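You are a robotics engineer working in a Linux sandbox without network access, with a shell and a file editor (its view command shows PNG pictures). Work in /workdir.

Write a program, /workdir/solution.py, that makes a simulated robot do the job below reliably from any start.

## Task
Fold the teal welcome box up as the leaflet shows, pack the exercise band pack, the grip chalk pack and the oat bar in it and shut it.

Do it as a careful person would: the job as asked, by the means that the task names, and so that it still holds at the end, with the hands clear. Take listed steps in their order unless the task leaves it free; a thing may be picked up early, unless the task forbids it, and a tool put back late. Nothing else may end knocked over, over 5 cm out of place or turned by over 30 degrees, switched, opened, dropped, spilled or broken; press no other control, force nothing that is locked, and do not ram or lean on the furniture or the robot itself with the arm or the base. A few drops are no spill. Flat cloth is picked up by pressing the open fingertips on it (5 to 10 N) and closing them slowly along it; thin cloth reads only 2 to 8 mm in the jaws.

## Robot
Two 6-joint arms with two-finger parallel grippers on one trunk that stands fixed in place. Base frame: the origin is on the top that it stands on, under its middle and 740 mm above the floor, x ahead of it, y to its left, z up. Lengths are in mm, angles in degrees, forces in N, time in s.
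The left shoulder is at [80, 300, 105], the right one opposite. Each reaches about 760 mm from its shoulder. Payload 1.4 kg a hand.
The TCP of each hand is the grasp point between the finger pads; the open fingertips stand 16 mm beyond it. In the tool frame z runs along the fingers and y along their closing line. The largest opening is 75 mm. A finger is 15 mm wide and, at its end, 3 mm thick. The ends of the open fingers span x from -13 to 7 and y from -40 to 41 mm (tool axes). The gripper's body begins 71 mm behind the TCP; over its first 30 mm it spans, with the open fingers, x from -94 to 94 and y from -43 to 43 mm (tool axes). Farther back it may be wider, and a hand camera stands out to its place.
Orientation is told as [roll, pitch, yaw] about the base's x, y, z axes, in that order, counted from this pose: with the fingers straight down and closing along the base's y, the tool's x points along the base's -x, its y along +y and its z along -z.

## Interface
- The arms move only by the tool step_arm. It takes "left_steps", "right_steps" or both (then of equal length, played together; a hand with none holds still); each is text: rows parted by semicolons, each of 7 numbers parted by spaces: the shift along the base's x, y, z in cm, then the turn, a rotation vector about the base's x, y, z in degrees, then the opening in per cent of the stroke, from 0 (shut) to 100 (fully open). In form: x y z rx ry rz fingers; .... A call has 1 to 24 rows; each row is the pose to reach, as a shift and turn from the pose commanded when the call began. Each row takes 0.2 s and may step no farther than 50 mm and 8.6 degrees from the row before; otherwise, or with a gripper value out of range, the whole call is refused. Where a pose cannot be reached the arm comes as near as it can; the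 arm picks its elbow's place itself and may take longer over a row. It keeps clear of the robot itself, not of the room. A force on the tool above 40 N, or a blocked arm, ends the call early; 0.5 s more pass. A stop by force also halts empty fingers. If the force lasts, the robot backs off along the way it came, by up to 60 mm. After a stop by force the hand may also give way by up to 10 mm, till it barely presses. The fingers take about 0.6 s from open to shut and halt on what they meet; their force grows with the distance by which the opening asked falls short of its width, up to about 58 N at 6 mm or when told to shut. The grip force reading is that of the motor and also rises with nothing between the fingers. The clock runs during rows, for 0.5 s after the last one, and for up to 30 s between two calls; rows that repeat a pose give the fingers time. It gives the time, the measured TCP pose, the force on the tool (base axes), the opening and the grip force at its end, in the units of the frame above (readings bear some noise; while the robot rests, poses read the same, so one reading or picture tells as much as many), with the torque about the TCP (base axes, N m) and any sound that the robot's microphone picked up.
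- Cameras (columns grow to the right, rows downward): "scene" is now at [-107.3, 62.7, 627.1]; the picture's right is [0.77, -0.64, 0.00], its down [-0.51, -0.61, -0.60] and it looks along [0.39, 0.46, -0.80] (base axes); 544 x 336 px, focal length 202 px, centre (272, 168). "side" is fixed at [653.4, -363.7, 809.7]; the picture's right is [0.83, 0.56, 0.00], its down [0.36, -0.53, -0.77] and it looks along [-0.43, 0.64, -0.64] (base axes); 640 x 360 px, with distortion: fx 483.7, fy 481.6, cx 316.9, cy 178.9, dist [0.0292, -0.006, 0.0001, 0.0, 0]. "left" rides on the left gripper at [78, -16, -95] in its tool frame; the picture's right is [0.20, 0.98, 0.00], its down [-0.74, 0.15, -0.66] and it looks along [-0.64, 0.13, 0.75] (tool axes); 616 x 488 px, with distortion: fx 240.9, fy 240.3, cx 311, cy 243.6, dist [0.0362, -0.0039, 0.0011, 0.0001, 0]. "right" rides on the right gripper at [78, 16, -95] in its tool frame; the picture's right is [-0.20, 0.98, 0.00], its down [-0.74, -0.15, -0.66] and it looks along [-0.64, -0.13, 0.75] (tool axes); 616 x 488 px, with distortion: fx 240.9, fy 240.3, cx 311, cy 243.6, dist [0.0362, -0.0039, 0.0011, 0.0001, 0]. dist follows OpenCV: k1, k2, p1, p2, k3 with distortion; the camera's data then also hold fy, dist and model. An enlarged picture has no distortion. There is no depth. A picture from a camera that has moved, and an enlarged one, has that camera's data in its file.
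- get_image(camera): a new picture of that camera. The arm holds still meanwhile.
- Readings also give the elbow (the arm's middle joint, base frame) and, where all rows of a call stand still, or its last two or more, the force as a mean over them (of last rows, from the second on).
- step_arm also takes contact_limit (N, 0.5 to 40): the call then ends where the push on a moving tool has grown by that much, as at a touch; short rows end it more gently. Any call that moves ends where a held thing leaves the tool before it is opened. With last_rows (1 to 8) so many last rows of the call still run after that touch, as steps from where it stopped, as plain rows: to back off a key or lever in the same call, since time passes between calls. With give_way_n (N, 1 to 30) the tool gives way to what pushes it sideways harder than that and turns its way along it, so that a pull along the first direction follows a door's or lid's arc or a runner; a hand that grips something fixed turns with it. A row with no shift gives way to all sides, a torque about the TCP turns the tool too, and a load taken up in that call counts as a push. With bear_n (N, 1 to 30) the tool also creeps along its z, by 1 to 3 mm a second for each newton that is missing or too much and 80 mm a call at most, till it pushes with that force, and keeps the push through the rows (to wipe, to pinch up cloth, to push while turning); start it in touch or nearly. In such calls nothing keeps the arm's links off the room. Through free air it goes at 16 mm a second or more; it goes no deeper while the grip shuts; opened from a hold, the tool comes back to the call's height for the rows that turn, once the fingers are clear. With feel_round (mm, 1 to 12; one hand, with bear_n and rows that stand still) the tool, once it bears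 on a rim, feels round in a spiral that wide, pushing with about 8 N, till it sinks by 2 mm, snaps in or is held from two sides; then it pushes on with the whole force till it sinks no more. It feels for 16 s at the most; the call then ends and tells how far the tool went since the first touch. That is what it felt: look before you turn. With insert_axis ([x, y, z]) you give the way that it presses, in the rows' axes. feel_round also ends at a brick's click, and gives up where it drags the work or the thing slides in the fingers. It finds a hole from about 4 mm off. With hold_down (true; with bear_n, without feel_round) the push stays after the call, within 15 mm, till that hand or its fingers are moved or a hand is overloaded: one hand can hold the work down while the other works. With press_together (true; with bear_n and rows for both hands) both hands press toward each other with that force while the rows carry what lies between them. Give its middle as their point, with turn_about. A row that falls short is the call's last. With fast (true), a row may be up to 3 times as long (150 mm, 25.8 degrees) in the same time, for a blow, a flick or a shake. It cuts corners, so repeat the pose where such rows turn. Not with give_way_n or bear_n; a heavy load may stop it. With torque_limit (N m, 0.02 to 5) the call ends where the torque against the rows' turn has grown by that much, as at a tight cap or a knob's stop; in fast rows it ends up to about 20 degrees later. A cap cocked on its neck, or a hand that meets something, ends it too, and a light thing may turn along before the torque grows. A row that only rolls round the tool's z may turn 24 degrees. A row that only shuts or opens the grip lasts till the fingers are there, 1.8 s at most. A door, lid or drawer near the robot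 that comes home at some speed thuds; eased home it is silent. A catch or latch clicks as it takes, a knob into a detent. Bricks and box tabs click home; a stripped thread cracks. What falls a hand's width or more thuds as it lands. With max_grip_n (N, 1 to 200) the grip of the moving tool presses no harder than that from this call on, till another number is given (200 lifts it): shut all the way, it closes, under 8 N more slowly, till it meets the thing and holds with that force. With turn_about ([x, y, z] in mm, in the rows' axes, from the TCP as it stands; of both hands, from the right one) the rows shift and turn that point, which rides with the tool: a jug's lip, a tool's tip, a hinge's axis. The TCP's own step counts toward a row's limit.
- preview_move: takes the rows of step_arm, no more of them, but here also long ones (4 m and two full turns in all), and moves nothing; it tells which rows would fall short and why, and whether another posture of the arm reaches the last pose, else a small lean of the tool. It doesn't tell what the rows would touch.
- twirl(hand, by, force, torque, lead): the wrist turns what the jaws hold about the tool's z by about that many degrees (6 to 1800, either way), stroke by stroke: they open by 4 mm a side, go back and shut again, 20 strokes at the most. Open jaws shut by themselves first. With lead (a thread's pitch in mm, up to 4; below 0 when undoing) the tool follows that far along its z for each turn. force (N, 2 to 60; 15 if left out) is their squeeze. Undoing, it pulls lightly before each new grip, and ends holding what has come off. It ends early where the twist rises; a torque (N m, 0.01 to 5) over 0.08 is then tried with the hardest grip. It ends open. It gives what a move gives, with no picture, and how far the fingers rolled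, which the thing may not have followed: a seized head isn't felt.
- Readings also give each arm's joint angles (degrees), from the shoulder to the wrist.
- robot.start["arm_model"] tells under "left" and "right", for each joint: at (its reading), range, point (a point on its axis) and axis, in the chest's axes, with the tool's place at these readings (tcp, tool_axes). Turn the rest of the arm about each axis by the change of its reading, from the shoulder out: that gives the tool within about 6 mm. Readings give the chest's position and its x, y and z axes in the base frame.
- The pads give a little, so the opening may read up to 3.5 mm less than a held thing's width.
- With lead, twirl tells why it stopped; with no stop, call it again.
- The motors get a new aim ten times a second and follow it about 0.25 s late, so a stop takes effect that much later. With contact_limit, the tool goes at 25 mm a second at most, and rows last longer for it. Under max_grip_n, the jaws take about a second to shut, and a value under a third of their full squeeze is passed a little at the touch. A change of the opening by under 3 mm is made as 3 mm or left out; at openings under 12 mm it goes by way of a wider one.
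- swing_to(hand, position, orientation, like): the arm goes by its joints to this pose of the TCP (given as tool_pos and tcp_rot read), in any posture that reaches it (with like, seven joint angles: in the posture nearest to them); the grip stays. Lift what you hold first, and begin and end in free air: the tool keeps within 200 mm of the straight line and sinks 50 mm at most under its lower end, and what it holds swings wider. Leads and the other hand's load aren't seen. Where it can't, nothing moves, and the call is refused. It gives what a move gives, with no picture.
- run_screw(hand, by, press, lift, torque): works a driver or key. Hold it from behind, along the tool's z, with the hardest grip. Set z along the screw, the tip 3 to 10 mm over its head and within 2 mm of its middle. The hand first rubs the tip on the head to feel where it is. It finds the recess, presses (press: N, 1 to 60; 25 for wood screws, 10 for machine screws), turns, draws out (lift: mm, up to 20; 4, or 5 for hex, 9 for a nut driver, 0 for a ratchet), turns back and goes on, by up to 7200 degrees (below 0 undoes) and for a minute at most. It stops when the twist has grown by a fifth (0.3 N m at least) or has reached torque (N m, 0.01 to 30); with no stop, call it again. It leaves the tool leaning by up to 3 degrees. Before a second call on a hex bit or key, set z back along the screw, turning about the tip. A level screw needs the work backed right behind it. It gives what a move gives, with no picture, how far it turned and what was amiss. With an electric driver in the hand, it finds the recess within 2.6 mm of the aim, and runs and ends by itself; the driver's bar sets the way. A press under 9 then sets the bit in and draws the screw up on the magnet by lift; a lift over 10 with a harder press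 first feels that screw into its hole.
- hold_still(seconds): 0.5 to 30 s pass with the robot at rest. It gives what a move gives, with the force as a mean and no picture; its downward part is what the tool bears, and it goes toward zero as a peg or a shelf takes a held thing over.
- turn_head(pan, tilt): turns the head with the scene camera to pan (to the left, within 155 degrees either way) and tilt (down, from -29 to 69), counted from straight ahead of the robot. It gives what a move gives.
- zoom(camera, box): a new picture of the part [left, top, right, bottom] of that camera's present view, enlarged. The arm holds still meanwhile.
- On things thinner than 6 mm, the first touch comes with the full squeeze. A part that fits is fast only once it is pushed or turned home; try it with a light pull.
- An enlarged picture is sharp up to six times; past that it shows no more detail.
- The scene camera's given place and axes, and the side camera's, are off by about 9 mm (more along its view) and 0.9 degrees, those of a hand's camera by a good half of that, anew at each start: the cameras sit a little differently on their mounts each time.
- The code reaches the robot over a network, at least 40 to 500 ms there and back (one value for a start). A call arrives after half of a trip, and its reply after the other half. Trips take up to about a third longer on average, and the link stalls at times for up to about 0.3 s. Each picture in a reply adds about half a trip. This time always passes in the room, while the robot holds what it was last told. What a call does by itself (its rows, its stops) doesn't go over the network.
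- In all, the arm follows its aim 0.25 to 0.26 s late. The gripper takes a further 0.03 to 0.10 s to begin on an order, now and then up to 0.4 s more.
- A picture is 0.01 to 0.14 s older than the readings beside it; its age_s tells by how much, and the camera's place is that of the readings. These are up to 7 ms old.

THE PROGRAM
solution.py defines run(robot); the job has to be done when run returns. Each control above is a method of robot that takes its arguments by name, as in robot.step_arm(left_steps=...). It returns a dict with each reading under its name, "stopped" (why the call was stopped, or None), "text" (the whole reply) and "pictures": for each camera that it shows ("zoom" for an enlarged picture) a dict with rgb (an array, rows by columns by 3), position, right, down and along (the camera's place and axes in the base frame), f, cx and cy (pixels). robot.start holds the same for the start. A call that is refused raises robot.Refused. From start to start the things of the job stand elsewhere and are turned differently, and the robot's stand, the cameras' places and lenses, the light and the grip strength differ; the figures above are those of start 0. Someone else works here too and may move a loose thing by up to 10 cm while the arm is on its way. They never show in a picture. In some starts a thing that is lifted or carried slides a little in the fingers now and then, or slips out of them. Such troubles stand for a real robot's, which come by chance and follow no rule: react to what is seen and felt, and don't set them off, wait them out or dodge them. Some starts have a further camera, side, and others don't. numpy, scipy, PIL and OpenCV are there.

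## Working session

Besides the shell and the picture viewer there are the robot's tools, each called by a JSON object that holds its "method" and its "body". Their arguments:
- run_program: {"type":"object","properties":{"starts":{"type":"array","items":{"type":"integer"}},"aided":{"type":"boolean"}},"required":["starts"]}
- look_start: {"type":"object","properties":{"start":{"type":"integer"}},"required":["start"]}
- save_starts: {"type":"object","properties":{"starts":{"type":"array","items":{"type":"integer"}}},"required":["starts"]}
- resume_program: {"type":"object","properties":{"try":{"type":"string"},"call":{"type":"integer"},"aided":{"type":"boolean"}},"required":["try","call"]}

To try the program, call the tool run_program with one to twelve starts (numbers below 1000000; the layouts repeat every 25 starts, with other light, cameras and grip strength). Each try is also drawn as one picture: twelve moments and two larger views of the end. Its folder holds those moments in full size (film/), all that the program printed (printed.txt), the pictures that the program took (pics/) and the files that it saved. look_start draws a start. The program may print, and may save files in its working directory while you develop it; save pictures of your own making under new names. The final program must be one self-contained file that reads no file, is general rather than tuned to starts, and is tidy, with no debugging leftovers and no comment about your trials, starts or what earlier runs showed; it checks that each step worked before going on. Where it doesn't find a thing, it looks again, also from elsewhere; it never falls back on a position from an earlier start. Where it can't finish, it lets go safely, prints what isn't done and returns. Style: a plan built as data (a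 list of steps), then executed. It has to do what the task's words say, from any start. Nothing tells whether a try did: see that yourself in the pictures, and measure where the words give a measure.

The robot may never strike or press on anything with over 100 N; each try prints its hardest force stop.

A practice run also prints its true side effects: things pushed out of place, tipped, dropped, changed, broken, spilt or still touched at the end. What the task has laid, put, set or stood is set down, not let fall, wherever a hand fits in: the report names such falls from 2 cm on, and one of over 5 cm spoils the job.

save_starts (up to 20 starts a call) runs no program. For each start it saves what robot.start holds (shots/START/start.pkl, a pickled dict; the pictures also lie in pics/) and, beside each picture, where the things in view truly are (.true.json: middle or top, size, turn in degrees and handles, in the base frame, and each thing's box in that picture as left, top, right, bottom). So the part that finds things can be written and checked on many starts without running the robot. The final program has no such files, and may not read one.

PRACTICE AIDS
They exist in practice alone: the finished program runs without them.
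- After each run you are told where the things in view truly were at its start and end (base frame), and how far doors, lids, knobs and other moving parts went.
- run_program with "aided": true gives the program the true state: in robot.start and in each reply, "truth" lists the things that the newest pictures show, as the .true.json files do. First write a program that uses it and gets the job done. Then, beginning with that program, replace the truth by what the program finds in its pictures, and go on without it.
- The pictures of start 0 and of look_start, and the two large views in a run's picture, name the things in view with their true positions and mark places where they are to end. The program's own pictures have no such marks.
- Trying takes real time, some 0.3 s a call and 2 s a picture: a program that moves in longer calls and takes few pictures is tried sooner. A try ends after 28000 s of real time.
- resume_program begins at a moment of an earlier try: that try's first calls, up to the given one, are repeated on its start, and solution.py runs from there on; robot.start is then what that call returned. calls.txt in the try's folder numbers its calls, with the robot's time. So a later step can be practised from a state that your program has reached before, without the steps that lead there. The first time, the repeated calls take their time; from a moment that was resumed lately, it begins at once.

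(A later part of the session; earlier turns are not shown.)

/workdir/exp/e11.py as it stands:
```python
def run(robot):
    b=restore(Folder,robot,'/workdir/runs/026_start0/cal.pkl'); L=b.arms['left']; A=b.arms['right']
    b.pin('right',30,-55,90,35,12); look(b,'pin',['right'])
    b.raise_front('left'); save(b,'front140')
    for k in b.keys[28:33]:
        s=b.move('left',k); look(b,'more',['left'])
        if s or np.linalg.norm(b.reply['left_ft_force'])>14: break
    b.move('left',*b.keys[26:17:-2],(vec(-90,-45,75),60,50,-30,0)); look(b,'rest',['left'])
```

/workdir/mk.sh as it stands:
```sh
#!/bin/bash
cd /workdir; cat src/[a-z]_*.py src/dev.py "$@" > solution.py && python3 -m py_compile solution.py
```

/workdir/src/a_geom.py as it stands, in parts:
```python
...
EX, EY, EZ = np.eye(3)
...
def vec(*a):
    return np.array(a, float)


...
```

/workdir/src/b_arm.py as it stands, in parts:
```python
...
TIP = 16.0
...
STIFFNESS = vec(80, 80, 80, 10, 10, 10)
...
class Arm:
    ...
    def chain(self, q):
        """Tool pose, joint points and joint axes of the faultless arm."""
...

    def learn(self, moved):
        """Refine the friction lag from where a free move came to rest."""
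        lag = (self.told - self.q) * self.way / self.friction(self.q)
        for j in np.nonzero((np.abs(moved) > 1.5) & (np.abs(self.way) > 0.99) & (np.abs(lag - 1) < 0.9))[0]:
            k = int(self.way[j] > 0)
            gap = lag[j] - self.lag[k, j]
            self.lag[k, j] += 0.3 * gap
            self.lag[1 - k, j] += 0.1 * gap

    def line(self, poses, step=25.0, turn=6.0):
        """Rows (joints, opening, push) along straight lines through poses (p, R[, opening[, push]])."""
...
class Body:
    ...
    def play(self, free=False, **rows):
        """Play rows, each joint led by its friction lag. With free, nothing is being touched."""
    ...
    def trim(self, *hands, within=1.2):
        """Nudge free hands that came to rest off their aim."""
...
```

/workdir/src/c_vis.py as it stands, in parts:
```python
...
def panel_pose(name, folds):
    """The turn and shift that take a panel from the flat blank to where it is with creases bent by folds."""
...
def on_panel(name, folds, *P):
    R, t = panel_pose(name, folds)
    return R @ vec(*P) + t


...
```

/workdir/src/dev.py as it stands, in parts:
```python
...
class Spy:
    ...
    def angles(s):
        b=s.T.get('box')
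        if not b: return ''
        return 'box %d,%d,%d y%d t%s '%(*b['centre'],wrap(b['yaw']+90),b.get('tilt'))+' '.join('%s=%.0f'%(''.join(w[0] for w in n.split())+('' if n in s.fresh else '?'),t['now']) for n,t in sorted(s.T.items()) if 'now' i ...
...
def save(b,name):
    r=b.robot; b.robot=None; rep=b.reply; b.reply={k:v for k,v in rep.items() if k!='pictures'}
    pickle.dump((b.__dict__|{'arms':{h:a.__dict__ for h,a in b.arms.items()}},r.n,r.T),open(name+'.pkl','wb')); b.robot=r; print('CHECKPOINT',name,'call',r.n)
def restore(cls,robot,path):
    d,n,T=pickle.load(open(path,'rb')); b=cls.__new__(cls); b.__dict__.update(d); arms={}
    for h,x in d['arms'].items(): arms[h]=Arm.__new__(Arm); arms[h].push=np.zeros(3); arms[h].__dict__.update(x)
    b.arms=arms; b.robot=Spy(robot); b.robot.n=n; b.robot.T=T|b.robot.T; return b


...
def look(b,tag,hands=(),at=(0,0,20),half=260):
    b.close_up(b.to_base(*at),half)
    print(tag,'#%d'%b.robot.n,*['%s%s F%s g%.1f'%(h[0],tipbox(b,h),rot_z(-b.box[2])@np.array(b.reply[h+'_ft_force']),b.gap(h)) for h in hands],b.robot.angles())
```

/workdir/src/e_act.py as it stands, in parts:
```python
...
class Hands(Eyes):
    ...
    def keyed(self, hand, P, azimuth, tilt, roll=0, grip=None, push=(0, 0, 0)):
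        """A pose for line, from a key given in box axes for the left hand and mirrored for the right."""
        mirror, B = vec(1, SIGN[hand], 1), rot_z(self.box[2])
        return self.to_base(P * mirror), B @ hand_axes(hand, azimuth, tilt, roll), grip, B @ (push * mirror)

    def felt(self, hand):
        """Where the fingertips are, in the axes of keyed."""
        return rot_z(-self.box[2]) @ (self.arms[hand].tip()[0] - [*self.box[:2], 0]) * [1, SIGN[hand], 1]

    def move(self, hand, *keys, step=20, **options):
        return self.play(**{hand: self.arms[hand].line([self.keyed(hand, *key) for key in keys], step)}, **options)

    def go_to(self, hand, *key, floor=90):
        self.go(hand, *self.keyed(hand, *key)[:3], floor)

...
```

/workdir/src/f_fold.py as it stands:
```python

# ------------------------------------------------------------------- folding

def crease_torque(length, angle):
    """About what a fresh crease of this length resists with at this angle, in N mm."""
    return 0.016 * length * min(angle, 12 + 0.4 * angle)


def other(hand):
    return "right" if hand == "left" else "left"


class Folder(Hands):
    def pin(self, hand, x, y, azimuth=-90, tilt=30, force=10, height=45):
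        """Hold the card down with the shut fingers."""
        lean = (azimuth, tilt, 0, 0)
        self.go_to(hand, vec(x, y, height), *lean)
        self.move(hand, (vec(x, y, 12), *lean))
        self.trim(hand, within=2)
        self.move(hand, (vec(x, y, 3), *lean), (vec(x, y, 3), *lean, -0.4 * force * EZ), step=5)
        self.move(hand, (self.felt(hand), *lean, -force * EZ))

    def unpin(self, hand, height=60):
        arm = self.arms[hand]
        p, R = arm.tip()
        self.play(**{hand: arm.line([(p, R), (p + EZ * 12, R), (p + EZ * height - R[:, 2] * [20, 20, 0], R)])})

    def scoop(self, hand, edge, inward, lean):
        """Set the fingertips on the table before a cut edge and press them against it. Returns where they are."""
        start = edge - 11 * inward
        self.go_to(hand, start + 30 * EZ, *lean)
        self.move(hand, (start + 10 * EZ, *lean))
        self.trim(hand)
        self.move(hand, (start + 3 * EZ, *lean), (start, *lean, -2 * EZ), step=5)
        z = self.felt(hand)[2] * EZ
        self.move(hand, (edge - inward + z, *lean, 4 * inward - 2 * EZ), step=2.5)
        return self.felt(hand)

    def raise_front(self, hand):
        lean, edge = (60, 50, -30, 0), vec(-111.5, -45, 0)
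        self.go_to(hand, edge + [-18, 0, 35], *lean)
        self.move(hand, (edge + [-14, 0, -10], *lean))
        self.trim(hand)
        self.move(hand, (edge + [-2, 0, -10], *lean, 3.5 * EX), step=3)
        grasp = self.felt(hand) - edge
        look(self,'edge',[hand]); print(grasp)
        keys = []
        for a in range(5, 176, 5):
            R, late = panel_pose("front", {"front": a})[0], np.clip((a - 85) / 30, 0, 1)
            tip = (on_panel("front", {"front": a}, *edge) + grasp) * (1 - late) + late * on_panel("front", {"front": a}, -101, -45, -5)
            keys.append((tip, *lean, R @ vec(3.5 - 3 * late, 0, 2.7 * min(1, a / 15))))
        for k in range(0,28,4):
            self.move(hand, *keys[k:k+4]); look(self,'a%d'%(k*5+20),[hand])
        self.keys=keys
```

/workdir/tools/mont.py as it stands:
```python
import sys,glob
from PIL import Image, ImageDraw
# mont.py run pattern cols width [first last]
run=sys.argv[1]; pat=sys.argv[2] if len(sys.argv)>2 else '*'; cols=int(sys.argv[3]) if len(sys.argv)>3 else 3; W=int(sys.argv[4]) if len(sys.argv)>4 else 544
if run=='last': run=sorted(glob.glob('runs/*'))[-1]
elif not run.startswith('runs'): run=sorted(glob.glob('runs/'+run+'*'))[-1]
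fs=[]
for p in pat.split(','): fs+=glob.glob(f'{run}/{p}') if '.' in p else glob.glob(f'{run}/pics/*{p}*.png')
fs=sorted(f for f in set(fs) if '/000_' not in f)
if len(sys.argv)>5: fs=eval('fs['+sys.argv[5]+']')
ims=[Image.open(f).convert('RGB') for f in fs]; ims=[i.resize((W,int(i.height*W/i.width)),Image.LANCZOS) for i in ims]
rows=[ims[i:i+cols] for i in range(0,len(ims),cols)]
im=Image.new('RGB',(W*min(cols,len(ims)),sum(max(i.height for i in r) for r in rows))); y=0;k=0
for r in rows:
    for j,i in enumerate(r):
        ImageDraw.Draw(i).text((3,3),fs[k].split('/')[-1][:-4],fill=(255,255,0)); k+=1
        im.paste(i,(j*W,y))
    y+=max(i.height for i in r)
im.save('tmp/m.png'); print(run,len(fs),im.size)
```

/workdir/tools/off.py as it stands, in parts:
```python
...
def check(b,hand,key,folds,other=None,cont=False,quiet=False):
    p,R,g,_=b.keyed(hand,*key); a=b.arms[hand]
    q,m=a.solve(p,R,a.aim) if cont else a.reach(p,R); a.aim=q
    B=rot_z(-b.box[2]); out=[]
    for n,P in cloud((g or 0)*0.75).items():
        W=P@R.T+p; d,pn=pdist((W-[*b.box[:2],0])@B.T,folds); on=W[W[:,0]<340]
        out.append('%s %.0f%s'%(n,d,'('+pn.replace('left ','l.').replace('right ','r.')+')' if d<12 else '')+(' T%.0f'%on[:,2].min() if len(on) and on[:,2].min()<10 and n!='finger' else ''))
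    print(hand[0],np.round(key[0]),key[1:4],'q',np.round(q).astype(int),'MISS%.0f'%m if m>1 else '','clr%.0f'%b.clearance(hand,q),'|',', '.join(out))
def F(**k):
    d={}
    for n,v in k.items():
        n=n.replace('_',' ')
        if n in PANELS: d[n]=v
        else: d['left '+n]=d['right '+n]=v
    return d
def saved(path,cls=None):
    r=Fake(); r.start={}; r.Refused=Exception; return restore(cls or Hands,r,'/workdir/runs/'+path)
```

{"method": "resume_program", "body": {"try": "026_start0", "call": 77, "aided": true}}

```text
start 0: the program ran to its end; ended at 156 s after 41 calls; force stops 0; side effects: welcome is still touched; picture: runs/027_start0/film.png
truly, at the start (base frame, mm): teal welcome box middle [217.0, 220.0, 2.0], turned 87.0 degrees; exercise band pack middle [54.0, 572.0, 17.0], turned 91.0 degrees; teal welcome box inside top [213.0, 220.0, 3.0], turned 87.0 degrees; grip chalk pack middle [143.0, 567.0, 17.0], turned 87.0 degrees; oat bar middle [228.0, 563.0, 16.0], turned 84.0 degrees; teal welcome box right front ear middle [304.0, 323.0, 2.0], turned to -0.0 degrees (shut 90.0, open 0.0); teal welcome box front wall middle [299.0, 215.0, 2.0], turned to 0.0 degrees (shut 90.0, open 0.0); teal welcome box right outer wall middle [223.0, 337.0, 2.0], turned to -0.0 degrees (shut 90.0, open 0.0); teal welcome box right wall top middle [225.0, 369.0, 2.0], turned to 0.0 degrees (shut 90.0, open 0.0); teal welcome box right inner wall middle [227.0, 401.0, 2.0], turned to 0.0 degrees (shut 90.0, open 0.0); teal welcome box left front ear middle [292.0, 106.0, 2.0], turned to -0.0 degrees (shut 90.0, open 0.0); teal welcome box right back ear middle [141.0, 333.0, 2.0], turned to 0.0 degrees (shut 90.0, open 0.0);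 teal welcome box left outer wall middle [210.0, 102.0, 2.0], turned to -0.0 degrees (shut 90.0, open 0.0); teal welcome box back wall middle [133.0, 225.0, 2.0], turned to -0.0 degrees (shut 90.0, open 0.0); teal welcome box left wall top middle [208.0, 70.0, 2.0], turned to 0.0 degrees (shut 90.0, open 0.0); teal welcome box left inner wall middle [206.0, 38.0, 2.0], turned to 0.0 degrees (shut 90.0, open 0.0)
truly, at the end (base frame, mm): teal welcome box middle [215.0, 8.0, 2.0], turned 109.0 degrees; exercise band pack middle [54.0, 572.0, 17.0], turned 91.0 degrees; teal welcome box inside top [211.0, 7.0, 3.0], turned 109.0 degrees; grip chalk pack middle [143.0, 567.0, 17.0], turned 87.0 degrees; oat bar middle [228.0, 563.0, 16.0], turned 84.0 degrees; teal welcome box left outer wall middle [253.0, -103.0, 2.0], turned to 0.4 degrees (shut 90.0, open 0.0); teal welcome box left back ear middle [173.0, -122.0, 2.0], turned to 1.4 degrees (shut 90.0, open 0.0); teal welcome box back wall middle [136.0, -20.0, 2.0], turned to 0.1 degrees (shut 90.0, open 0.0); teal welcome box left wall top middle [264.0, -134.0, 2.0], turned to -0.1 degrees (shut 90.0, open 0.0); teal welcome box front wall middle [292.0, 35.0, 9.0], turned to 14.8 degrees (shut 90.0, open 0.0); teal welcome box left inner wall middle [274.0, -164.0, 2.0], turned to 0.1 degrees (shut 90.0, open 0.0); teal welcome box left front ear middle [327.0, -68.0, 9.0], turned to 0.0 degrees (shut 90.0, open 0.0); teal welcome box left lid wing middle [91.0, -139.0, 2.0], turned to 1.4 degrees (shut 90.0, open 0.0); teal welcome box right front ear middle [255.0, 137.0, 9.0], turned to 0.2 degrees (shut 90.0, open 0.0); teal welcome box lid middle [59.0, -46.0, 2.0], turned to -0.0 degrees (shut 90.0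, open 0.0); teal welcome box right back ear middle [102.0, 84.0, 2.0], turned to 0.2 degrees (shut 90.0, open 0.0)
truly, parts that move: teal welcome box right front ear turns from 90 (shut) to 0 (open) degrees: -0 at the start, -0 to 0.2 on the way, 0.2 at the end; teal welcome box front wall turns from 90 (shut) to 0 (open) degrees: 0 at the start, 0 to 36.5 on the way, 14.8 at the end; teal welcome box right outer wall turns from 90 (shut) to 0 (open) degrees: -0 at the start, -0 to 0.2 on the way, 0.1 at the end; teal welcome box right wall top turns from 90 (shut) to 0 (open) degrees: 0 at the start, -0.2 to 0.4 on the way, -0.1 at the end; teal welcome box right inner wall turns from 90 (shut) to 0 (open) degrees: 0 at the start, 0 to 0.2 on the way, 0.1 at the end; teal welcome box left front ear turns from 90 (shut) to 0 (open) degrees: -0 at the start, -0 to -0 on the way, 0 at the end; teal welcome box right back ear turns from 90 (shut) to 0 (open) degrees: 0 at the start, 0 to 0.2 on the way, 0.2 at the end; teal welcome box left outer wall turns from 90 (shut) to 0 (open) degrees: -0 at the start, -0.1 to 3.2 on the way, 0.4 at the end
pin #85 r[34.4 57.9  3.2] F[-3.1 -3.2  8.9] g0.0 box 261,13,2 y179 t0 
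edge #92 l[-107.   -46.1  -12.2] F[-8.  -0.7 -0.8] g0.0 box 260,13,2 y-180 t0 
[  4.5  -1.1 -12.2]
a20 #94 l[-99.8 -48.2   9.5] F[-6.7 -2.1 -4.1] g0.0 box 256,12,5 y-179 t4 bw=4 fw=11
a40 #96 l[-86.5 -55.   17. ] F[-8.  -1.  -2.8] g0.0 box 249,13,8 y-175 t5 bw=5 fw=12 low=2
a60 #98 l[-81.  -58.4  21.3] F[-9.6 -3.5 -3.4] g0.0 box 246,14,10 y-174 t6 bw=6 fw=14 lbe=2 low=3
a80 #100 l[-71.3 -63.3  23.9] F[-9.4 -6.  -3.4] g0.0 box 239,15,11 y-171 t7 bw=6 fw=14 lbe=2 llw=2 low=3
a100 #102 l[-65.2 -65.8  24.9] F[-9.4 -6.6 -1.2] g0.0 box 236,14,10 y-169 t7 bw=6 fw=16 lbe=2 llw=2 low=3
a120 #104 l[-50.1 -65.9  24.9] F[-8.  -6.6 -1.2] g0.0 box 228,11,6 y-167 t3 bw=3 fw=30 low=2
a140 #106 l[-38.3 -63.6  19.9] F[-8.  -6.7 -0.2] g0.0 box 221,9,2 y-164 t0 fw=36
CHECKPOINT front140 call 106
more #108 l[-39.4 -62.4  17.6] F[-8.5 -6.3  0.3] g0.0 box 221,9,2 y-164 t0 fw=34
more #110 l[-41.1 -61.7  15.5] F[-9.5 -5.7  0.3] g0.0 box 221,9,2 y-164 t0 fw=32
more #112 l[-40.7 -61.2  13.1] F[-10.3  -7.    2.8] g0.0 box 219,8,2 y-164 t0 fw=30
more #114 l[-36.1 -58.7   8.4] F[-7.5 -5.2 -0.1] g0.0 box 215,8,2 y-161 t0 fw=26
more #116 l[-36.5 -58.5   7.1] F[-9.  -6.9  3.2] g0.0 box 215,8,2 y-161 t0 fw=25
rest #118 l[-95.  -49.4  70.8] F[ 5.6 -0.6 -0.3] g0.0 box 215,8,2 y-161 t0 fw=15
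```

```bash
cd /workdir; sed -i "s/b.pin('right',30,-55,90,35,12)/b.pin('right',-7,-50,130,35,16)/" exp/e11.py
sed -i 's/R @ vec(3.5 - 3 \* late, 0, 2.7/R @ vec(2 - 2 * late, 0, 2.7/; s/(edge + \[-2, 0, -10\], \*lean, 3.5 \* EX)/(edge + [0, 0, -10], *lean, 2 * EX)/' src/f_fold.py; ./mk.sh exp/e11.py
```

```text
(no output)
```

{"method": "resume_program", "body": {"try": "026_start0", "call": 77, "aided": true}}

```text
start 0: the program ran to its end; ended at 156 s after 40 calls; force stops 0; side effects: welcome is still touched; picture: runs/028_start0/film.png
truly, at the start (base frame, mm): teal welcome box middle [217.0, 220.0, 2.0], turned 87.0 degrees; exercise band pack middle [54.0, 572.0, 17.0], turned 91.0 degrees; teal welcome box inside top [213.0, 220.0, 3.0], turned 87.0 degrees; grip chalk pack middle [143.0, 567.0, 17.0], turned 87.0 degrees; oat bar middle [228.0, 563.0, 16.0], turned 84.0 degrees; teal welcome box right front ear middle [304.0, 323.0, 2.0], turned to -0.0 degrees (shut 90.0, open 0.0); teal welcome box front wall middle [299.0, 215.0, 2.0], turned to 0.0 degrees (shut 90.0, open 0.0); teal welcome box right outer wall middle [223.0, 337.0, 2.0], turned to -0.0 degrees (shut 90.0, open 0.0); teal welcome box right wall top middle [225.0, 369.0, 2.0], turned to 0.0 degrees (shut 90.0, open 0.0); teal welcome box right inner wall middle [227.0, 401.0, 2.0], turned to 0.0 degrees (shut 90.0, open 0.0); teal welcome box left front ear middle [292.0, 106.0, 2.0], turned to -0.0 degrees (shut 90.0, open 0.0); teal welcome box right back ear middle [141.0, 333.0, 2.0], turned to 0.0 degrees (shut 90.0, open 0.0); teal welcome box left outer wall middle [210.0, 102.0, 2.0], turned to -0.0 degrees (shut 90.0, open 0.0); teal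 welcome box back wall middle [133.0, 225.0, 2.0], turned to -0.0 degrees (shut 90.0, open 0.0); teal welcome box left wall top middle [208.0, 70.0, 2.0], turned to 0.0 degrees (shut 90.0, open 0.0); teal welcome box left inner wall middle [206.0, 38.0, 2.0], turned to 0.0 degrees (shut 90.0, open 0.0)
truly, at the end (base frame, mm): teal welcome box middle [237.0, 6.0, 2.0], turned 103.0 degrees; exercise band pack middle [54.0, 572.0, 17.0], turned 91.0 degrees; teal welcome box inside top [233.0, 5.0, 3.0], turned 103.0 degrees; grip chalk pack middle [143.0, 567.0, 17.0], turned 87.0 degrees; oat bar middle [228.0, 563.0, 16.0], turned 84.0 degrees; teal welcome box left outer wall middle [264.0, -108.0, 2.0], turned to 0.1 degrees (shut 90.0, open 0.0); teal welcome box left front ear middle [335.0, -82.0, 20.0], turned to 0.0 degrees (shut 90.0, open 0.0); teal welcome box front wall middle [311.0, 23.0, 20.0], turned to 41.0 degrees (shut 90.0, open 0.0); teal welcome box left wall top middle [272.0, -140.0, 2.0], turned to -0.1 degrees (shut 90.0, open 0.0); teal welcome box left back ear middle [183.0, -119.0, 2.0], turned to 0.4 degrees (shut 90.0, open 0.0); teal welcome box back wall middle [156.0, -13.0, 2.0], turned to 0.0 degrees (shut 90.0, open 0.0); teal welcome box right front ear middle [285.0, 129.0, 20.0], turned to 0.2 degrees (shut 90.0, open 0.0); teal welcome box left inner wall middle [279.0, -171.0, 2.0], turned to 0.1 degrees (shut 90.0, open 0.0); teal welcome box left lid wing middle [99.0, -128.0, 2.0], turned to 0.3 degrees (shut 90.0, open 0.0); teal welcome box right outer wall middle [210.0, 120.0, 2.0], turned to 0.2 degrees (shut 90.0, open 0.0); teal welcome box lid middle [77.0, -32.0, 2.0], turned to -0.0 degrees (shut 90.0, open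 0.0)
truly, parts that move: teal welcome box right front ear turns from 90 (shut) to 0 (open) degrees: -0 at the start, -0 to 0.2 on the way, 0.2 at the end; teal welcome box front wall turns from 90 (shut) to 0 (open) degrees: 0 at the start, 0 to 74.1 on the way, 41 at the end; teal welcome box right outer wall turns from 90 (shut) to 0 (open) degrees: -0 at the start, -0 to 0.2 on the way, 0.2 at the end; teal welcome box right wall top turns from 90 (shut) to 0 (open) degrees: 0 at the start, -0.1 to 0 on the way, -0.1 at the end; teal welcome box right inner wall turns from 90 (shut) to 0 (open) degrees: 0 at the start, 0 to 0.1 on the way, 0.1 at the end; teal welcome box left front ear turns from 90 (shut) to 0 (open) degrees: -0 at the start, -0 to -0 on the way, 0 at the end; teal welcome box right back ear turns from 90 (shut) to 0 (open) degrees: 0 at the start, 0 to 0.1 on the way, 0.1 at the end; teal welcome box left outer wall turns from 90 (shut) to 0 (open) degrees: -0 at the start, -0 to 0.4 on the way, 0.1 at the end
pin #85 r[-3.3 51.5  2.9] F[-0.5 -4.1  9.5] g0.0 box 261,13,2 y-180 t0 
edge #91 l[-107.9  -46.4  -12.9] F[-7.6 -1.2 -0.7] g0.0 box 261,12,2 y-180 t0 
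[  3.6  -1.4 -12.9]
a20 #93 l[-103.4  -47.8    2. ] F[-5.3  0.2 -5. ] g0.0 box 259,12,2 y-179 t0 fw=14
a40 #95 l[-92.  -51.1  15.3] F[-7.4 -0.8 -3.7] g0.0 box 255,11,2 y-178 t0 fw=28
a60 #97 l[-79.8 -51.8  27.9] F[-7.6 -1.1 -3.4] g0.0 box 253,11,2 y-177 t0 fw=45
a80 #99 l[-66.5 -51.8  36.4] F[-8.5 -1.8  0. ] g0.0 box 251,11,2 y-176 t0 fw=58
a100 #101 l[-56.6 -50.5  40.5] F[-9.6 -2.8  0.1] g0.0 box 251,10,2 y-175 t0 fw=69
a120 #103 l[-47.2 -48.6  36.2] F[-8.1 -1.4 -0.3] g0.0 box 246,9,2 y-172 t0 fw=70
a140 #105 l[-34.3 -48.1  27.9] F[-7.9 -2.1 -0.3] g0.0 box 240,7,2 y-169 t0 fw=71
CHECKPOINT front140 call 105
more #107 l[-32.4 -47.6  24.6] F[-8.1 -1.4  1.5] g0.0 box 240,7,2 y-168 t0 fw=72
more #109 l[-30.6 -47.2  21.7] F[-8.2 -1.6  1.3] g0.0 box 239,7,2 y-168 t0 fw=72
more #111 l[-29.5 -47.   19.6] F[-7.8 -1.4  1.2] g0.0 box 239,7,2 y-168 t0 fw=73
more #113 l[-28.7 -46.8  17.2] F[-8.6 -1.8  0.7] g0.0 box 238,6,2 y-168 t0 fw=74
more #115 l[-26.4 -46.9  13.5] F[-7.1  0.4  1.1] g0.0 box 238,6,2 y-167 t0 fw=74
rest #117 l[-93.8 -49.3  71. ] F[ 4.9  0.4 -1.2] g0.0 box 237,6,2 y-167 t0 fw=41
```

```bash
cd /workdir; python3 - <<'E'
s=open('src/f_fold.py').read()
s=s.replace('''        self.move(hand, (self.felt(hand), *lean, -force * EZ))
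''','''        self.move(hand, (self.felt(hand), *lean, -force * EZ))
        arm = self.arms[hand]
        for _ in range(3):
            lack = force - self.reply[hand + "_ft_force"][2]
            print('pin', self.felt(hand), self.reply[hand + "_ft_force"])
            if lack < 1.5:
                break
            self.play(**{hand: [(arm.aim, arm.grip, arm.push - min(lack, 6) * EZ)]})
''')
s=s.replace('vec(-111.5, -45, 0)','vec(-111.5, -26, 0)').replace('-101, -45, -5','-101, -26, -5')
open('src/f_fold.py','w').write(s)
E
sed -i "s/b.pin('right',-7,-50,130,35,16)/b.pin('right',2,15,125,32,20)/; s/look(b,'more',\['left'\])/look(b,'more',HANDS)/" exp/e11.py; sed -i "s/look(self,'a%d'%(k\*5+20),\[hand\])/look(self,'a%d'%(k*5+20),HANDS)/" src/f_fold.py
cat > tmp/t1.py <<'E'
exec(open('/workdir/tools/off.py').read())
b=saved('026_start0/cal.pkl')
check(b,'right',(vec(2,15,3),125,32,0,0),F(front=139))
for P,a in ((vec(-129,-26,35),0),(vec(-113,-26,-10),0),(vec(-85,-26,40),60),(vec(-22,-26,35),139)):
    check(b,'left',(P,60,50,-30,0),F(front=a))
E
python3 tmp/t1.py; ./mk.sh exp/e11.py
```

```text
r [ 2. 15.  3.] (125, 32, 0) q [ 54   3 136   6  90  90]  clr107 | finger 7(floor), body 25, cam 60, bar 15
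l [-129.  -26.   35.] (60, 50, -30) q [ 22  54  55  84  41 -44]  clr126 | finger 38, body 72, cam 53, bar 129
l [-113.  -26.  -10.] (60, 50, -30) q [ 23  52  69  71  41 -43]  clr111 | finger -1(front), body 27, cam 17, bar 85
l [-85. -26.  40.] (60, 50, -30) q [ 24  42  75  74  41 -41]  clr83 | finger -1(front), body 30, cam 23, bar 85
l [-22. -26.  35.] (60, 50, -30) q [ 28  28  98  60  40 -35]  clr22 | finger 5(front), body 35, cam 21, bar 96
```

{"method": "resume_program", "body": {"try": "026_start0", "call": 77, "aided": true}}

```text
start 0: the program ran to its end; ended at 160 s after 43 calls; force stops 0; side effects: welcome is still touched; picture: runs/029_start0/film.png
truly, at the start (base frame, mm): teal welcome box middle [217.0, 220.0, 2.0], turned 87.0 degrees; exercise band pack middle [54.0, 572.0, 17.0], turned 91.0 degrees; teal welcome box inside top [213.0, 220.0, 3.0], turned 87.0 degrees; grip chalk pack middle [143.0, 567.0, 17.0], turned 87.0 degrees; oat bar middle [228.0, 563.0, 16.0], turned 84.0 degrees; teal welcome box right front ear middle [304.0, 323.0, 2.0], turned to -0.0 degrees (shut 90.0, open 0.0); teal welcome box front wall middle [299.0, 215.0, 2.0], turned to 0.0 degrees (shut 90.0, open 0.0); teal welcome box right outer wall middle [223.0, 337.0, 2.0], turned to -0.0 degrees (shut 90.0, open 0.0); teal welcome box right wall top middle [225.0, 369.0, 2.0], turned to 0.0 degrees (shut 90.0, open 0.0); teal welcome box right inner wall middle [227.0, 401.0, 2.0], turned to 0.0 degrees (shut 90.0, open 0.0); teal welcome box left front ear middle [292.0, 106.0, 2.0], turned to -0.0 degrees (shut 90.0, open 0.0); teal welcome box right back ear middle [141.0, 333.0, 2.0], turned to 0.0 degrees (shut 90.0,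 open 0.0); teal welcome box left outer wall middle [210.0, 102.0, 2.0], turned to -0.0 degrees (shut 90.0, open 0.0); teal welcome box back wall middle [133.0, 225.0, 2.0], turned to -0.0 degrees (shut 90.0, open 0.0); teal welcome box left wall top middle [208.0, 70.0, 2.0], turned to 0.0 degrees (shut 90.0, open 0.0); teal welcome box left inner wall middle [206.0, 38.0, 2.0], turned to 0.0 degrees (shut 90.0, open 0.0)
truly, at the end (base frame, mm): teal welcome box middle [259.0, 14.0, 2.0], turned 90.0 degrees; exercise band pack middle [54.0, 572.0, 17.0], turned 91.0 degrees; teal welcome box inside top [255.0, 14.0, 3.0], turned 90.0 degrees; grip chalk pack middle [143.0, 567.0, 17.0], turned 87.0 degrees; oat bar middle [228.0, 563.0, 16.0], turned 84.0 degrees; teal welcome box right front ear middle [329.0, 123.0, 23.0], turned to 0.2 degrees (shut 90.0, open 0.0); teal welcome box back wall middle [176.0, 13.0, 2.0], turned to 0.1 degrees (shut 90.0, open 0.0); teal welcome box front wall middle [330.0, 14.0, 24.0], turned to 52.3 degrees (shut 90.0, open 0.0); teal welcome box right outer wall middle [258.0, 131.0, 2.0], turned to 0.0 degrees (shut 90.0, open 0.0); teal welcome box left outer wall middle [260.0, -104.0, 2.0], turned to 0.4 degrees (shut 90.0, open 0.0); teal welcome box right back ear middle [176.0, 122.0, 2.0], turned to 0.1 degrees (shut 90.0, open 0.0); teal welcome box left back ear middle [178.0, -96.0, 2.0], turned to 0.4 degrees (shut 90.0, open 0.0); teal welcome box right wall top middle [258.0, 164.0, 2.0], turned to -0.1 degrees (shut 90.0, open 0.0); teal welcome box left wall top middle [260.0, -136.0, 2.0], turned to -0.1 degrees (shut 90.0, open 0.0); teal welcome box lid middle [94.0, 12.0, 2.0], turned to -0.2 degrees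 (shut 90.0, open 0.0); teal welcome box right inner wall middle [257.0, 195.0, 2.0], turned to 0.1 degrees (shut 90.0, open 0.0)
truly, parts that move: teal welcome box right front ear turns from 90 (shut) to 0 (open) degrees: -0 at the start, -0 to 0.2 on the way, 0.2 at the end; teal welcome box front wall turns from 90 (shut) to 0 (open) degrees: 0 at the start, 0 to 92.4 on the way, 52.3 at the end; teal welcome box right outer wall turns from 90 (shut) to 0 (open) degrees: -0 at the start, -0 to 0.2 on the way, 0 at the end; teal welcome box right wall top turns from 90 (shut) to 0 (open) degrees: 0 at the start, -0.1 to 0 on the way, -0.1 at the end; teal welcome box right inner wall turns from 90 (shut) to 0 (open) degrees: 0 at the start, 0 to 0.1 on the way, 0.1 at the end; teal welcome box left front ear turns from 90 (shut) to 0 (open) degrees: -0 at the start, -0 to -0 on the way, 0 at the end; teal welcome box right back ear turns from 90 (shut) to 0 (open) degrees: 0 at the start, 0 to 0.1 on the way, 0.1 at the end; teal welcome box left outer wall turns from 90 (shut) to 0 (open) degrees: -0 at the start, -0 to 0.4 on the way, 0.4 at the end
STOP call 83 stopped in row 3 (right hand): the arm was blocked (hand on something outside); the comman
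pin [ 3.3 17.1  4.7] [0.6, -1.8, 3.7]
pin [ 5.2 17.8  4.7] [2.4, 1.0, 5.2]
pin [ 7.7 16.3  2.1] [0.7, -0.8, 15.7]
pin #87 r[ 11.  -14.2  -2.1] F[-0.3 -0.2 16.8] g0.0 box 261,13,2 y-180 t0 
edge #94 l[-108.8  -27.7  -13.7] F[-7.7 -2.  -1.1] g0.0 box 261,13,2 y-180 t0 
[  2.7  -1.7 -13.7]
a20 #96 l[-106.8  -27.6    1.1] F[-6.8 -0.9 -4.1] g0.0 r[ 11.4 -14.9  -2.2] F[-0.7  1.9 17.9] g0.0 box 261,13,2 y-180 t0 fw=14
a40 #98 l[-99.  -29.   16.6] F[-10.1   1.4  -2.5] g0.0 r[ 11.9 -15.2  -2. ] F[-0.3 -0.  16.8] g0.0 box 260,13,2 y-180 t0 fw=31
a60 #100 l[-89.3 -28.8  29.3] F[-9.5 -1.2  0.4] g0.0 r[ 11.9 -15.2  -2. ] F[-0.9  0.8 18.6] g0.0 box 260,14,2 y-180 t0 fw=48
a80 #102 l[-68.8 -28.7  41.6] F[-9.3 -0.8  1.9] g0.0 r[ 11.9 -15.2  -2. ] F[-0.   1.8 18.7] g0.0 box 260,14,2 y-180 t0 fw=72
a100 #104 l[-63.  -27.1  39.1] F[-9.3 -0.5 -0.5] g0.0 r[ 11.9 -15.2  -2. ] F[-1.   1.7 18.1] g0.0 box 260,14,2 y-180 t0 fw=78
a120 #106 l[-54.4 -26.7  39.4] F[-9.9 -1.   1.6] g0.0 r[ 12.4 -15.   -2.2] F[ 0.1  1.  18.2] g0.0 box 260,14,2 y-180 t0 fw=92
a140 #108 l[-54.5 -23.7  35. ] F[-10.7  -1.8   1. ] g0.0 r[ 11.8 -14.7  -2.2] F[-0.4  1.3 17.8] g0.0 box 260,14,2 y-180 t0 fw=92
CHECKPOINT front140 call 108
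more #110 l[-54.8 -22.   31.2] F[-10.3  -1.4   3. ] g0.0 r[ 11.8 -14.7  -2.2] F[-0.3  1.6 18.5] g0.0 box 260,14,2 y-180 t0 fw=92
more #112 l[-54.6 -21.2  28.8] F[-10.8  -0.8   1.9] g0.0 r[ 11.8 -14.7  -2.2] F[-0.8  1.7 19. ] g0.0 box 260,14,2 y-180 t0 fw=92
more #114 l[-55.1 -20.6  26.1] F[-10.9  -0.6   2.8] g0.0 r[ 11.8 -14.7  -2.2] F[ 0.7  1.8 18.6] g0.0 box 260,14,2 y-180 t0 fw=92
more #116 l[-55.5 -19.1  22.6] F[-12.   -1.2   2.9] g0.0 r[ 11.8 -14.7  -2.2] F[ 0.1  1.3 17. ] g0.0 box 260,14,2 y-180 t0 fw=92
more #118 l[-55.8 -18.6  19.4] F[-11.7  -1.    3.4] g0.0 r[ 11.8 -14.7  -2.2] F[ 0.3  2.2 18.8] g0.0 box 260,14,2 y-180 t0 fw=91
rest #120 l[-90.6 -51.8  65.2] F[ 5.3 -1.  -1.7] g0.0 box 259,14,2 y-180 t0 fw=52
```

```bash
cd /workdir; sed -n 80,88p runs/029_start0/calls.txt | cut -c1-700; grep -h -o "stopped in row[^\"]*" runs/*/printed.txt | sort | uniq -c | sort -rn | head; python3 tools/mont.py 029 zoom 3 544 "[0,2,4,6,7,12]" 2>&1 | tail -1
```

```text
80 124.9 s step_arm
81 125.7 s step_arm
82 127.1 s step_arm
83 128.8 s step_arm
84 129.8 s step_arm
85 130.8 s step_arm
86 131.9 s step_arm
87 132.0 s zoom
88 135.5 s step_arm
      8 stopped in row 3 (right hand): the force on the tool passed its limit at 40 N (the readings are from after the stop); the commanded pose is now the measured one
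      4 stopped in row 2 (right hand): the force on the tool passed its limit at 40 N (the readings are from after the stop); the commanded pose is now the measured one
      2 stopped in row 3 (right hand): the force on the tool passed its limit at 40 N (the reading
      2 stopped in row 2 (left hand): the force on the tool passed its limit at 40 N (the readings
      2 stopped in row 1 (right hand): the force on the tool passed its limit at 44 N (the readings are from after the stop); the commanded pose is now the measured one
      1 stopped in row 8 (right hand): the force on the tool passed its limit at 40 N (the reading
      1 stopped in row 4 (right hand): the force on the tool passed its limit at 40 N (the reading
      1 stopped in row 3 (right hand): the arm was blocked (hand on something outside); the comman
      1 stopped in row 14 (right hand): the force on the tool passed its limit at 40 N (the readin
TypeError: list indices must be integers or slices, not list
```

```bash
cd /workdir; python3 tools/mont.py 029 zoom 3 544 "-13::2"
```

```text
runs/029_start0 7 (1632, 1008)
```

View /workdir/tmp/m.png

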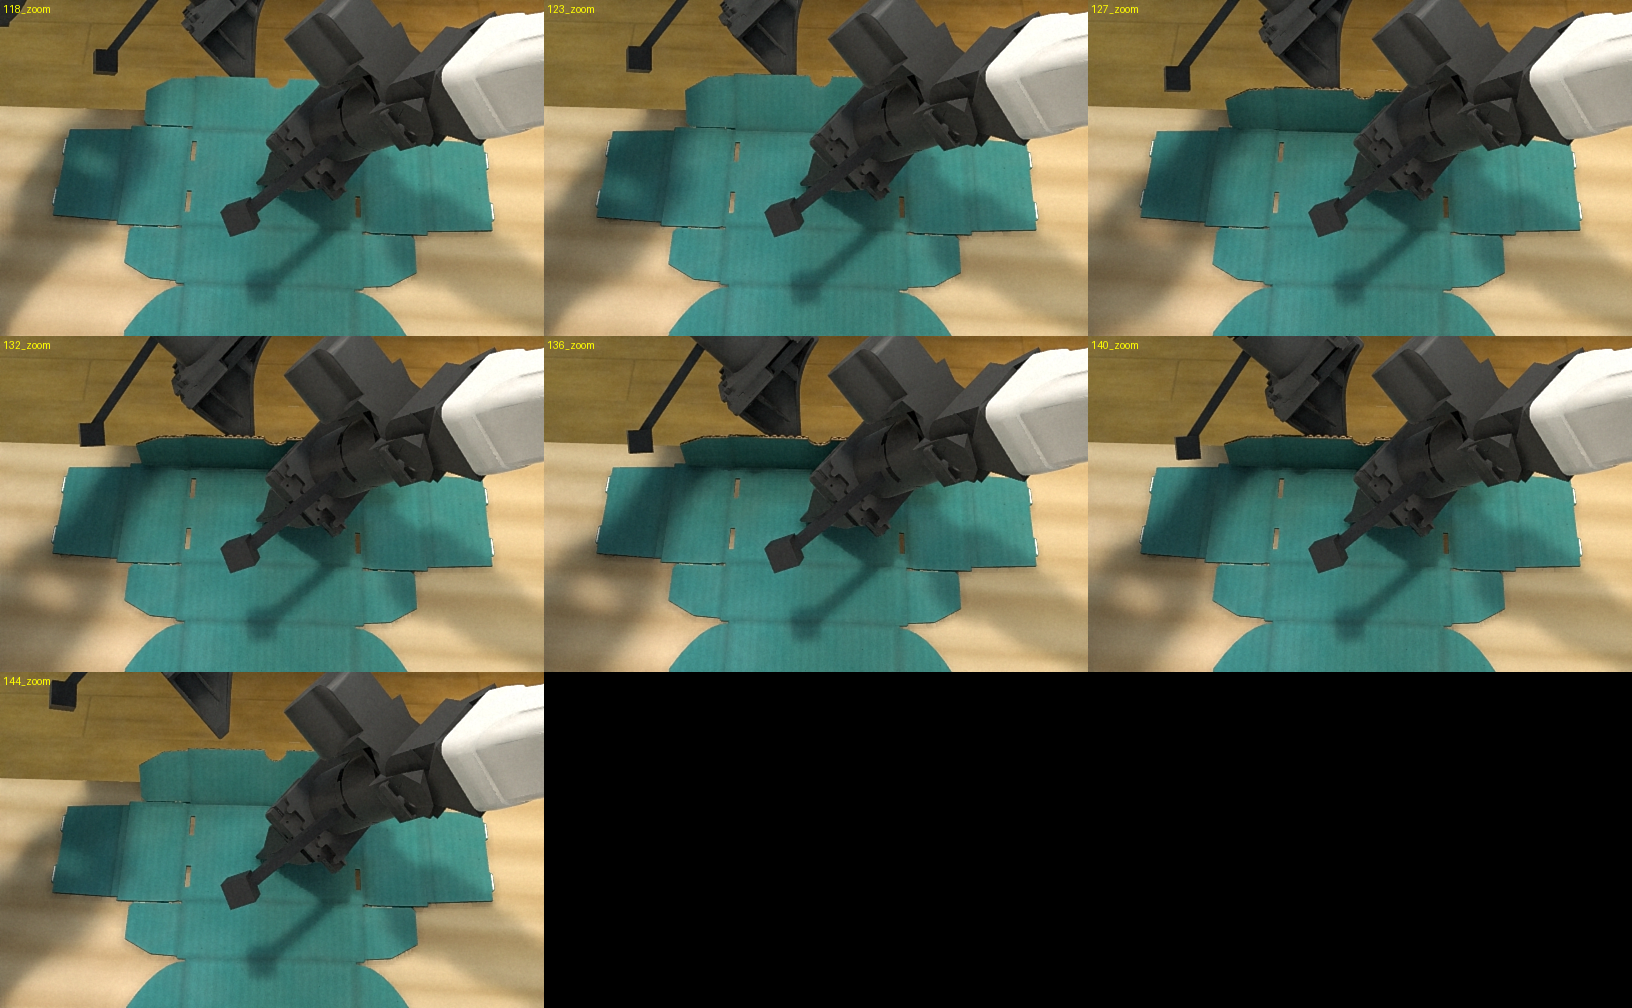

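```bash
cd /workdir; python3 - <<'E'
s=open('src/b_arm.py').read()
s=s.replace('''    def learn(self, moved):''','''    def give(self, direction):
        """How far the fingertips yield to one newton along a direction."""
        p, R, points, axes = self.chain(self.aim)
        return float(((np.cross(axes, p + R[:, 2] * TIP - points) @ direction) ** 2 / STIFFNESS).sum() / 1000)

    def learn(self, moved):''')
open('src/b_arm.py','w').write(s)
s=open('src/f_fold.py').read()
s='''

# ------------------------------------------------------------------- folding

def other(hand):
    return "right" if hand == "left" else "left"


def ramp(a, start, end):
    return float(np.clip((a - start) / (end - start), 0, 1))


class Folder(Hands):
    def pin(self, hand, x, y, azimuth=-90, tilt=30, force=16, height=45, roll=0):
        """Hold the card down with the shut fingers."""
        lean, arm = (azimuth, tilt, roll, 0), self.arms[hand]
        self.go_to(hand, vec(x, y, height), *lean)
        self.move(hand, (vec(x, y, 13), *lean))
        self.trim(hand, within=2)
        self.move(hand, (vec(x, y, 4), *lean), (vec(x, y, 3), *lean, -6 * EZ), step=5)
        for _ in range(5):
            lack = force - self.reply[hand + "_ft_force"][2]
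            if lack < 2:
                break
            self.play(**{hand: [(arm.aim, arm.grip, arm.push - min(lack, 6) * EZ)]})

    def unpin(self, hand, height=60):
        arm = self.arms[hand]
        p, R = arm.tip()
        self.play(**{hand: arm.line([(p, R), (p + EZ * 12, R), (p + EZ * height - R[:, 2] * [20, 20, 0], R)])})

    def sweep(self, hand, way, angles, force, most=12, chunk=3, tag=None):
        """Lead the fingertips along way(angle), which gives a key and the direction in which the card resists.

        The push in that direction grows with the fingertips' lag. Returns the lag at the end."""
        parts = [angles[k:k + chunk] for k in range(0, len(angles), chunk)]
        for k, part in enumerate(parts + [angles[-1:]] * 3):
            keys = [way(a) for a in part]
            stopped = self.move(hand, *[(*key[:5], key[5] + force * along) for key, along in keys])
            key, along = keys[-1]
            lag = (key[0] - self.felt(hand)) @ along
            if tag: look(self,'%s %d f%.1f lag%.1f'%(tag,part[-1],force,lag),[hand])
            if stopped or (k >= len(parts) - 1 and (lag < 2 or force >= most)):
                break
            give = self.arms[hand].give(self.keyed(hand, key[0], 0, 0, 0, None, along)[3])
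            force = float(np.clip(force + 0.8 * lag / give, 0, most))
        return lag

    def raise_front(self, hand, end=139):
        lean, edge = (60, 50, -30, 0), vec(-111.5, -26, 0)
        self.go_to(hand, edge + [-18, 0, 35], *lean)
        self.move(hand, (edge + [-14, 0, -10], *lean))
        self.trim(hand)
        self.move(hand, (edge + [0, 0, -10], *lean, 2 * EX), step=3)
        grasp = self.felt(hand) - edge

        def way(a):
            R, late = panel_pose("front", {"front": a})[0], ramp(a, 85, 115)
            tip = (on_panel("front", {"front": a}, *edge) + grasp) * (1 - late) + late * on_panel("front", {"front": a}, -103, -26, -2)
            return (tip, *lean, R @ EX * 2 * (1 - late)), R @ EZ

        self.sweep(hand, way, np.linspace(5, end, 27), 3.5, tag='front')
        return way
'''
open('src/f_fold.py','w').write(s)
E
cat > exp/e11.py <<'E'
def run(robot):
    b=restore(Folder,robot,'/workdir/runs/026_start0/cal.pkl'); L=b.arms['left']; A=b.arms['right']
    b.pin('right',0,15,125,32,17); look(b,'pin',['right'])
    way=b.raise_front('left'); save(b,'front140')
    b.sweep('left',way,[143,147,151,155,160],6,14,1,'more')
    b.move('left',*[way(a)[0][:5] for a in (130,115,100,85)],(vec(-90,-45,75),60,50,-30,0)); look(b,'rest',['left'])
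E
./mk.sh exp/e11.py
```

```text
(no output)
```

{"method": "resume_program", "body": {"try": "026_start0", "call": 77, "aided": true}}

```text
start 0: the program ran to its end; ended at 158 s after 45 calls; force stops 0; side effects: welcome is still touched; picture: runs/030_start0/film.png
truly, at the start (base frame, mm): teal welcome box middle [217.0, 220.0, 2.0], turned 87.0 degrees; exercise band pack middle [54.0, 572.0, 17.0], turned 91.0 degrees; teal welcome box inside top [213.0, 220.0, 3.0], turned 87.0 degrees; grip chalk pack middle [143.0, 567.0, 17.0], turned 87.0 degrees; oat bar middle [228.0, 563.0, 16.0], turned 84.0 degrees; teal welcome box right front ear middle [304.0, 323.0, 2.0], turned to -0.0 degrees (shut 90.0, open 0.0); teal welcome box front wall middle [299.0, 215.0, 2.0], turned to 0.0 degrees (shut 90.0, open 0.0); teal welcome box right outer wall middle [223.0, 337.0, 2.0], turned to -0.0 degrees (shut 90.0, open 0.0); teal welcome box right wall top middle [225.0, 369.0, 2.0], turned to 0.0 degrees (shut 90.0, open 0.0); teal welcome box right inner wall middle [227.0, 401.0, 2.0], turned to 0.0 degrees (shut 90.0, open 0.0); teal welcome box left front ear middle [292.0, 106.0, 2.0], turned to -0.0 degrees (shut 90.0, open 0.0); teal welcome box right back ear middle [141.0, 333.0, 2.0], turned to 0.0 degrees (shut 90.0, open 0.0); teal welcome box left outer wall middle [210.0, 102.0, 2.0], turned to -0.0 degrees (shut 90.0, open 0.0); teal welcome box back wall middle [133.0, 225.0, 2.0], turned to -0.0 degrees (shut 90.0, open 0.0); teal welcome box left wall top middle [208.0, 70.0, 2.0], turned to 0.0 degrees (shut 90.0, open 0.0); teal welcome box left inner wall middle [206.0, 38.0, 2.0], turned to 0.0 degrees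 (shut 90.0, open 0.0)
truly, at the end (base frame, mm): teal welcome box middle [250.0, 14.0, 2.0], turned 95.0 degrees; exercise band pack middle [54.0, 572.0, 17.0], turned 91.0 degrees; teal welcome box inside top [246.0, 14.0, 3.0], turned 95.0 degrees; grip chalk pack middle [143.0, 567.0, 17.0], turned 87.0 degrees; oat bar middle [228.0, 563.0, 16.0], turned 84.0 degrees; teal welcome box front wall middle [322.0, 20.0, 24.0], turned to 52.5 degrees (shut 90.0, open 0.0); teal welcome box back wall middle [168.0, 7.0, 2.0], turned to 0.0 degrees (shut 90.0, open 0.0); teal welcome box right front ear middle [311.0, 128.0, 24.0], turned to 0.2 degrees (shut 90.0, open 0.0); teal welcome box right outer wall middle [240.0, 131.0, 2.0], turned to 0.1 degrees (shut 90.0, open 0.0); teal welcome box left outer wall middle [261.0, -103.0, 2.0], turned to 0.3 degrees (shut 90.0, open 0.0); teal welcome box right back ear middle [159.0, 115.0, 2.0], turned to 0.3 degrees (shut 90.0, open 0.0); teal welcome box left back ear middle [179.0, -102.0, 2.0], turned to 0.3 degrees (shut 90.0, open 0.0); teal welcome box right wall top middle [237.0, 163.0, 2.0], turned to -0.1 degrees (shut 90.0, open 0.0); teal welcome box left wall top middle [264.0, -135.0, 2.0], turned to -0.1 degrees (shut 90.0, open 0.0); teal welcome box lid middle [87.0, -1.0, 2.0], turned to -0.0 degrees (shut 90.0, open 0.0); teal welcome box right inner wall middle [234.0, 195.0, 2.0], turned to 0.1 degrees (shut 90.0, open 0.0)
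truly, parts that move: teal welcome box right front ear turns from 90 (shut) to 0 (open) degrees: -0 at the start, -0 to 0.2 on the way, 0.2 at the end; teal welcome box front wall turns from 90 (shut) to 0 (open) degrees: 0 at the start, 0 to 92.4 on the way, 52.5 at the end; teal welcome box right outer wall turns from 90 (shut) to 0 (open) degrees: -0 at the start, -0 to 0.3 on the way, 0.1 at the end; teal welcome box right wall top turns from 90 (shut) to 0 (open) degrees: 0 at the start, -0.1 to 0 on the way, -0.1 at the end; teal welcome box right inner wall turns from 90 (shut) to 0 (open) degrees: 0 at the start, 0 to 0.1 on the way, 0.1 at the end; teal welcome box left front ear turns from 90 (shut) to 0 (open) degrees: -0 at the start, -0 to -0 on the way, 0 at the end; teal welcome box right back ear turns from 90 (shut) to 0 (open) degrees: 0 at the start, 0 to 0.3 on the way, 0.3 at the end; teal welcome box left outer wall turns from 90 (shut) to 0 (open) degrees: -0 at the start, -0 to 0.3 on the way, 0.3 at the end
pin #84 r[  4.9 -13.8   1.9] F[ 1.   2.3 17. ] g0.0 box 261,13,2 y-180 t0 
front 15 f3.5 lag2.2 #92 l[-107.9  -26.7    1.4] F[-3.3  0.2 -5. ] g0.0 box 261,13,2 y-180 t0 fw=13
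front 30 f3.9 lag2.7 #94 l[-101.4  -27.9   14.6] F[-7.7 -1.2 -3.7] g0.0 box 260,13,2 y-180 t0 fw=27
front 46 f4.3 lag-0.7 #96 l[-89.8 -28.7  28.6] F[-9.3  1.4 -0.9] g0.0 box 260,14,2 y-180 t0 fw=45
front 61 f4.2 lag-3.2 #98 l[-76.4 -28.3  39.6] F[-8.  -0.1  0.8] g0.0 box 260,14,2 y-180 t0 fw=63
front 77 f3.7 lag3.2 #100 l[-68.4 -28.   42.6] F[-9.1 -0.9  1.4] g0.0 box 260,14,2 y-180 t0 fw=71
front 92 f4.2 lag6.2 #102 l[-58.1 -27.5  42.8] F[-9.6 -1.4  0.9] g0.0 box 260,14,2 y-180 t0 fw=87
front 108 f5.1 lag11.9 #104 l[-54.7 -27.4  43.1] F[-11.4  -1.4   0.7] g0.0 box 260,14,2 y-180 t0 fw=91
front 123 f7.2 lag17.3 #106 l[-53.3 -26.   40.3] F[-13.7  -2.4   3.1] g0.0 box 259,14,2 y-180 t0 fw=91
front 139 f10.8 lag6.5 #108 l[-44.9 -27.8  22.6] F[-13.1  -0.7   4.5] g0.0 box 252,13,2 y-176 t0 fw=92
front 139 f12.0 lag4.2 #110 l[-44.8 -27.9  19.7] F[-13.4  -0.4   3.8] g0.0 box 252,13,2 y-176 t0 fw=92
CHECKPOINT front140 call 110
more 143 f6.0 lag6.3 #112 l[-45.4 -27.5  20.2] F[-10.6  -1.6   2.4] g0.0 box 252,13,2 y-176 t0 fw=92
more 147 f7.6 lag5.4 #114 l[-45.7 -27.4  17.5] F[-11.8  -0.6   2.9] g0.0 box 252,13,2 y-176 t0 fw=92
more 151 f8.9 lag1.8 #116 l[-45.9 -27.3  12. ] F[-12.2  -0.5   3.4] g0.0 box 252,13,2 y-176 t0 fw=92
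more 155 f9.4 lag-0.8 #118 l[-45.8 -27.5   8.3] F[-11.4  -0.6   2.5] g0.0 box 252,13,2 y-176 t0 fw=86
more 160 f9.2 lag-1.4 #120 l[-45.7 -27.6   6.7] F[-12.   -2.1   4.6] g0.0 box 252,13,2 y-176 t0 fw=87
rest #122 l[-96.1 -49.4  71.6] F[ 4.5 -0.  -1.1] g0.0 box 250,14,2 y-175 t0 fw=52
```

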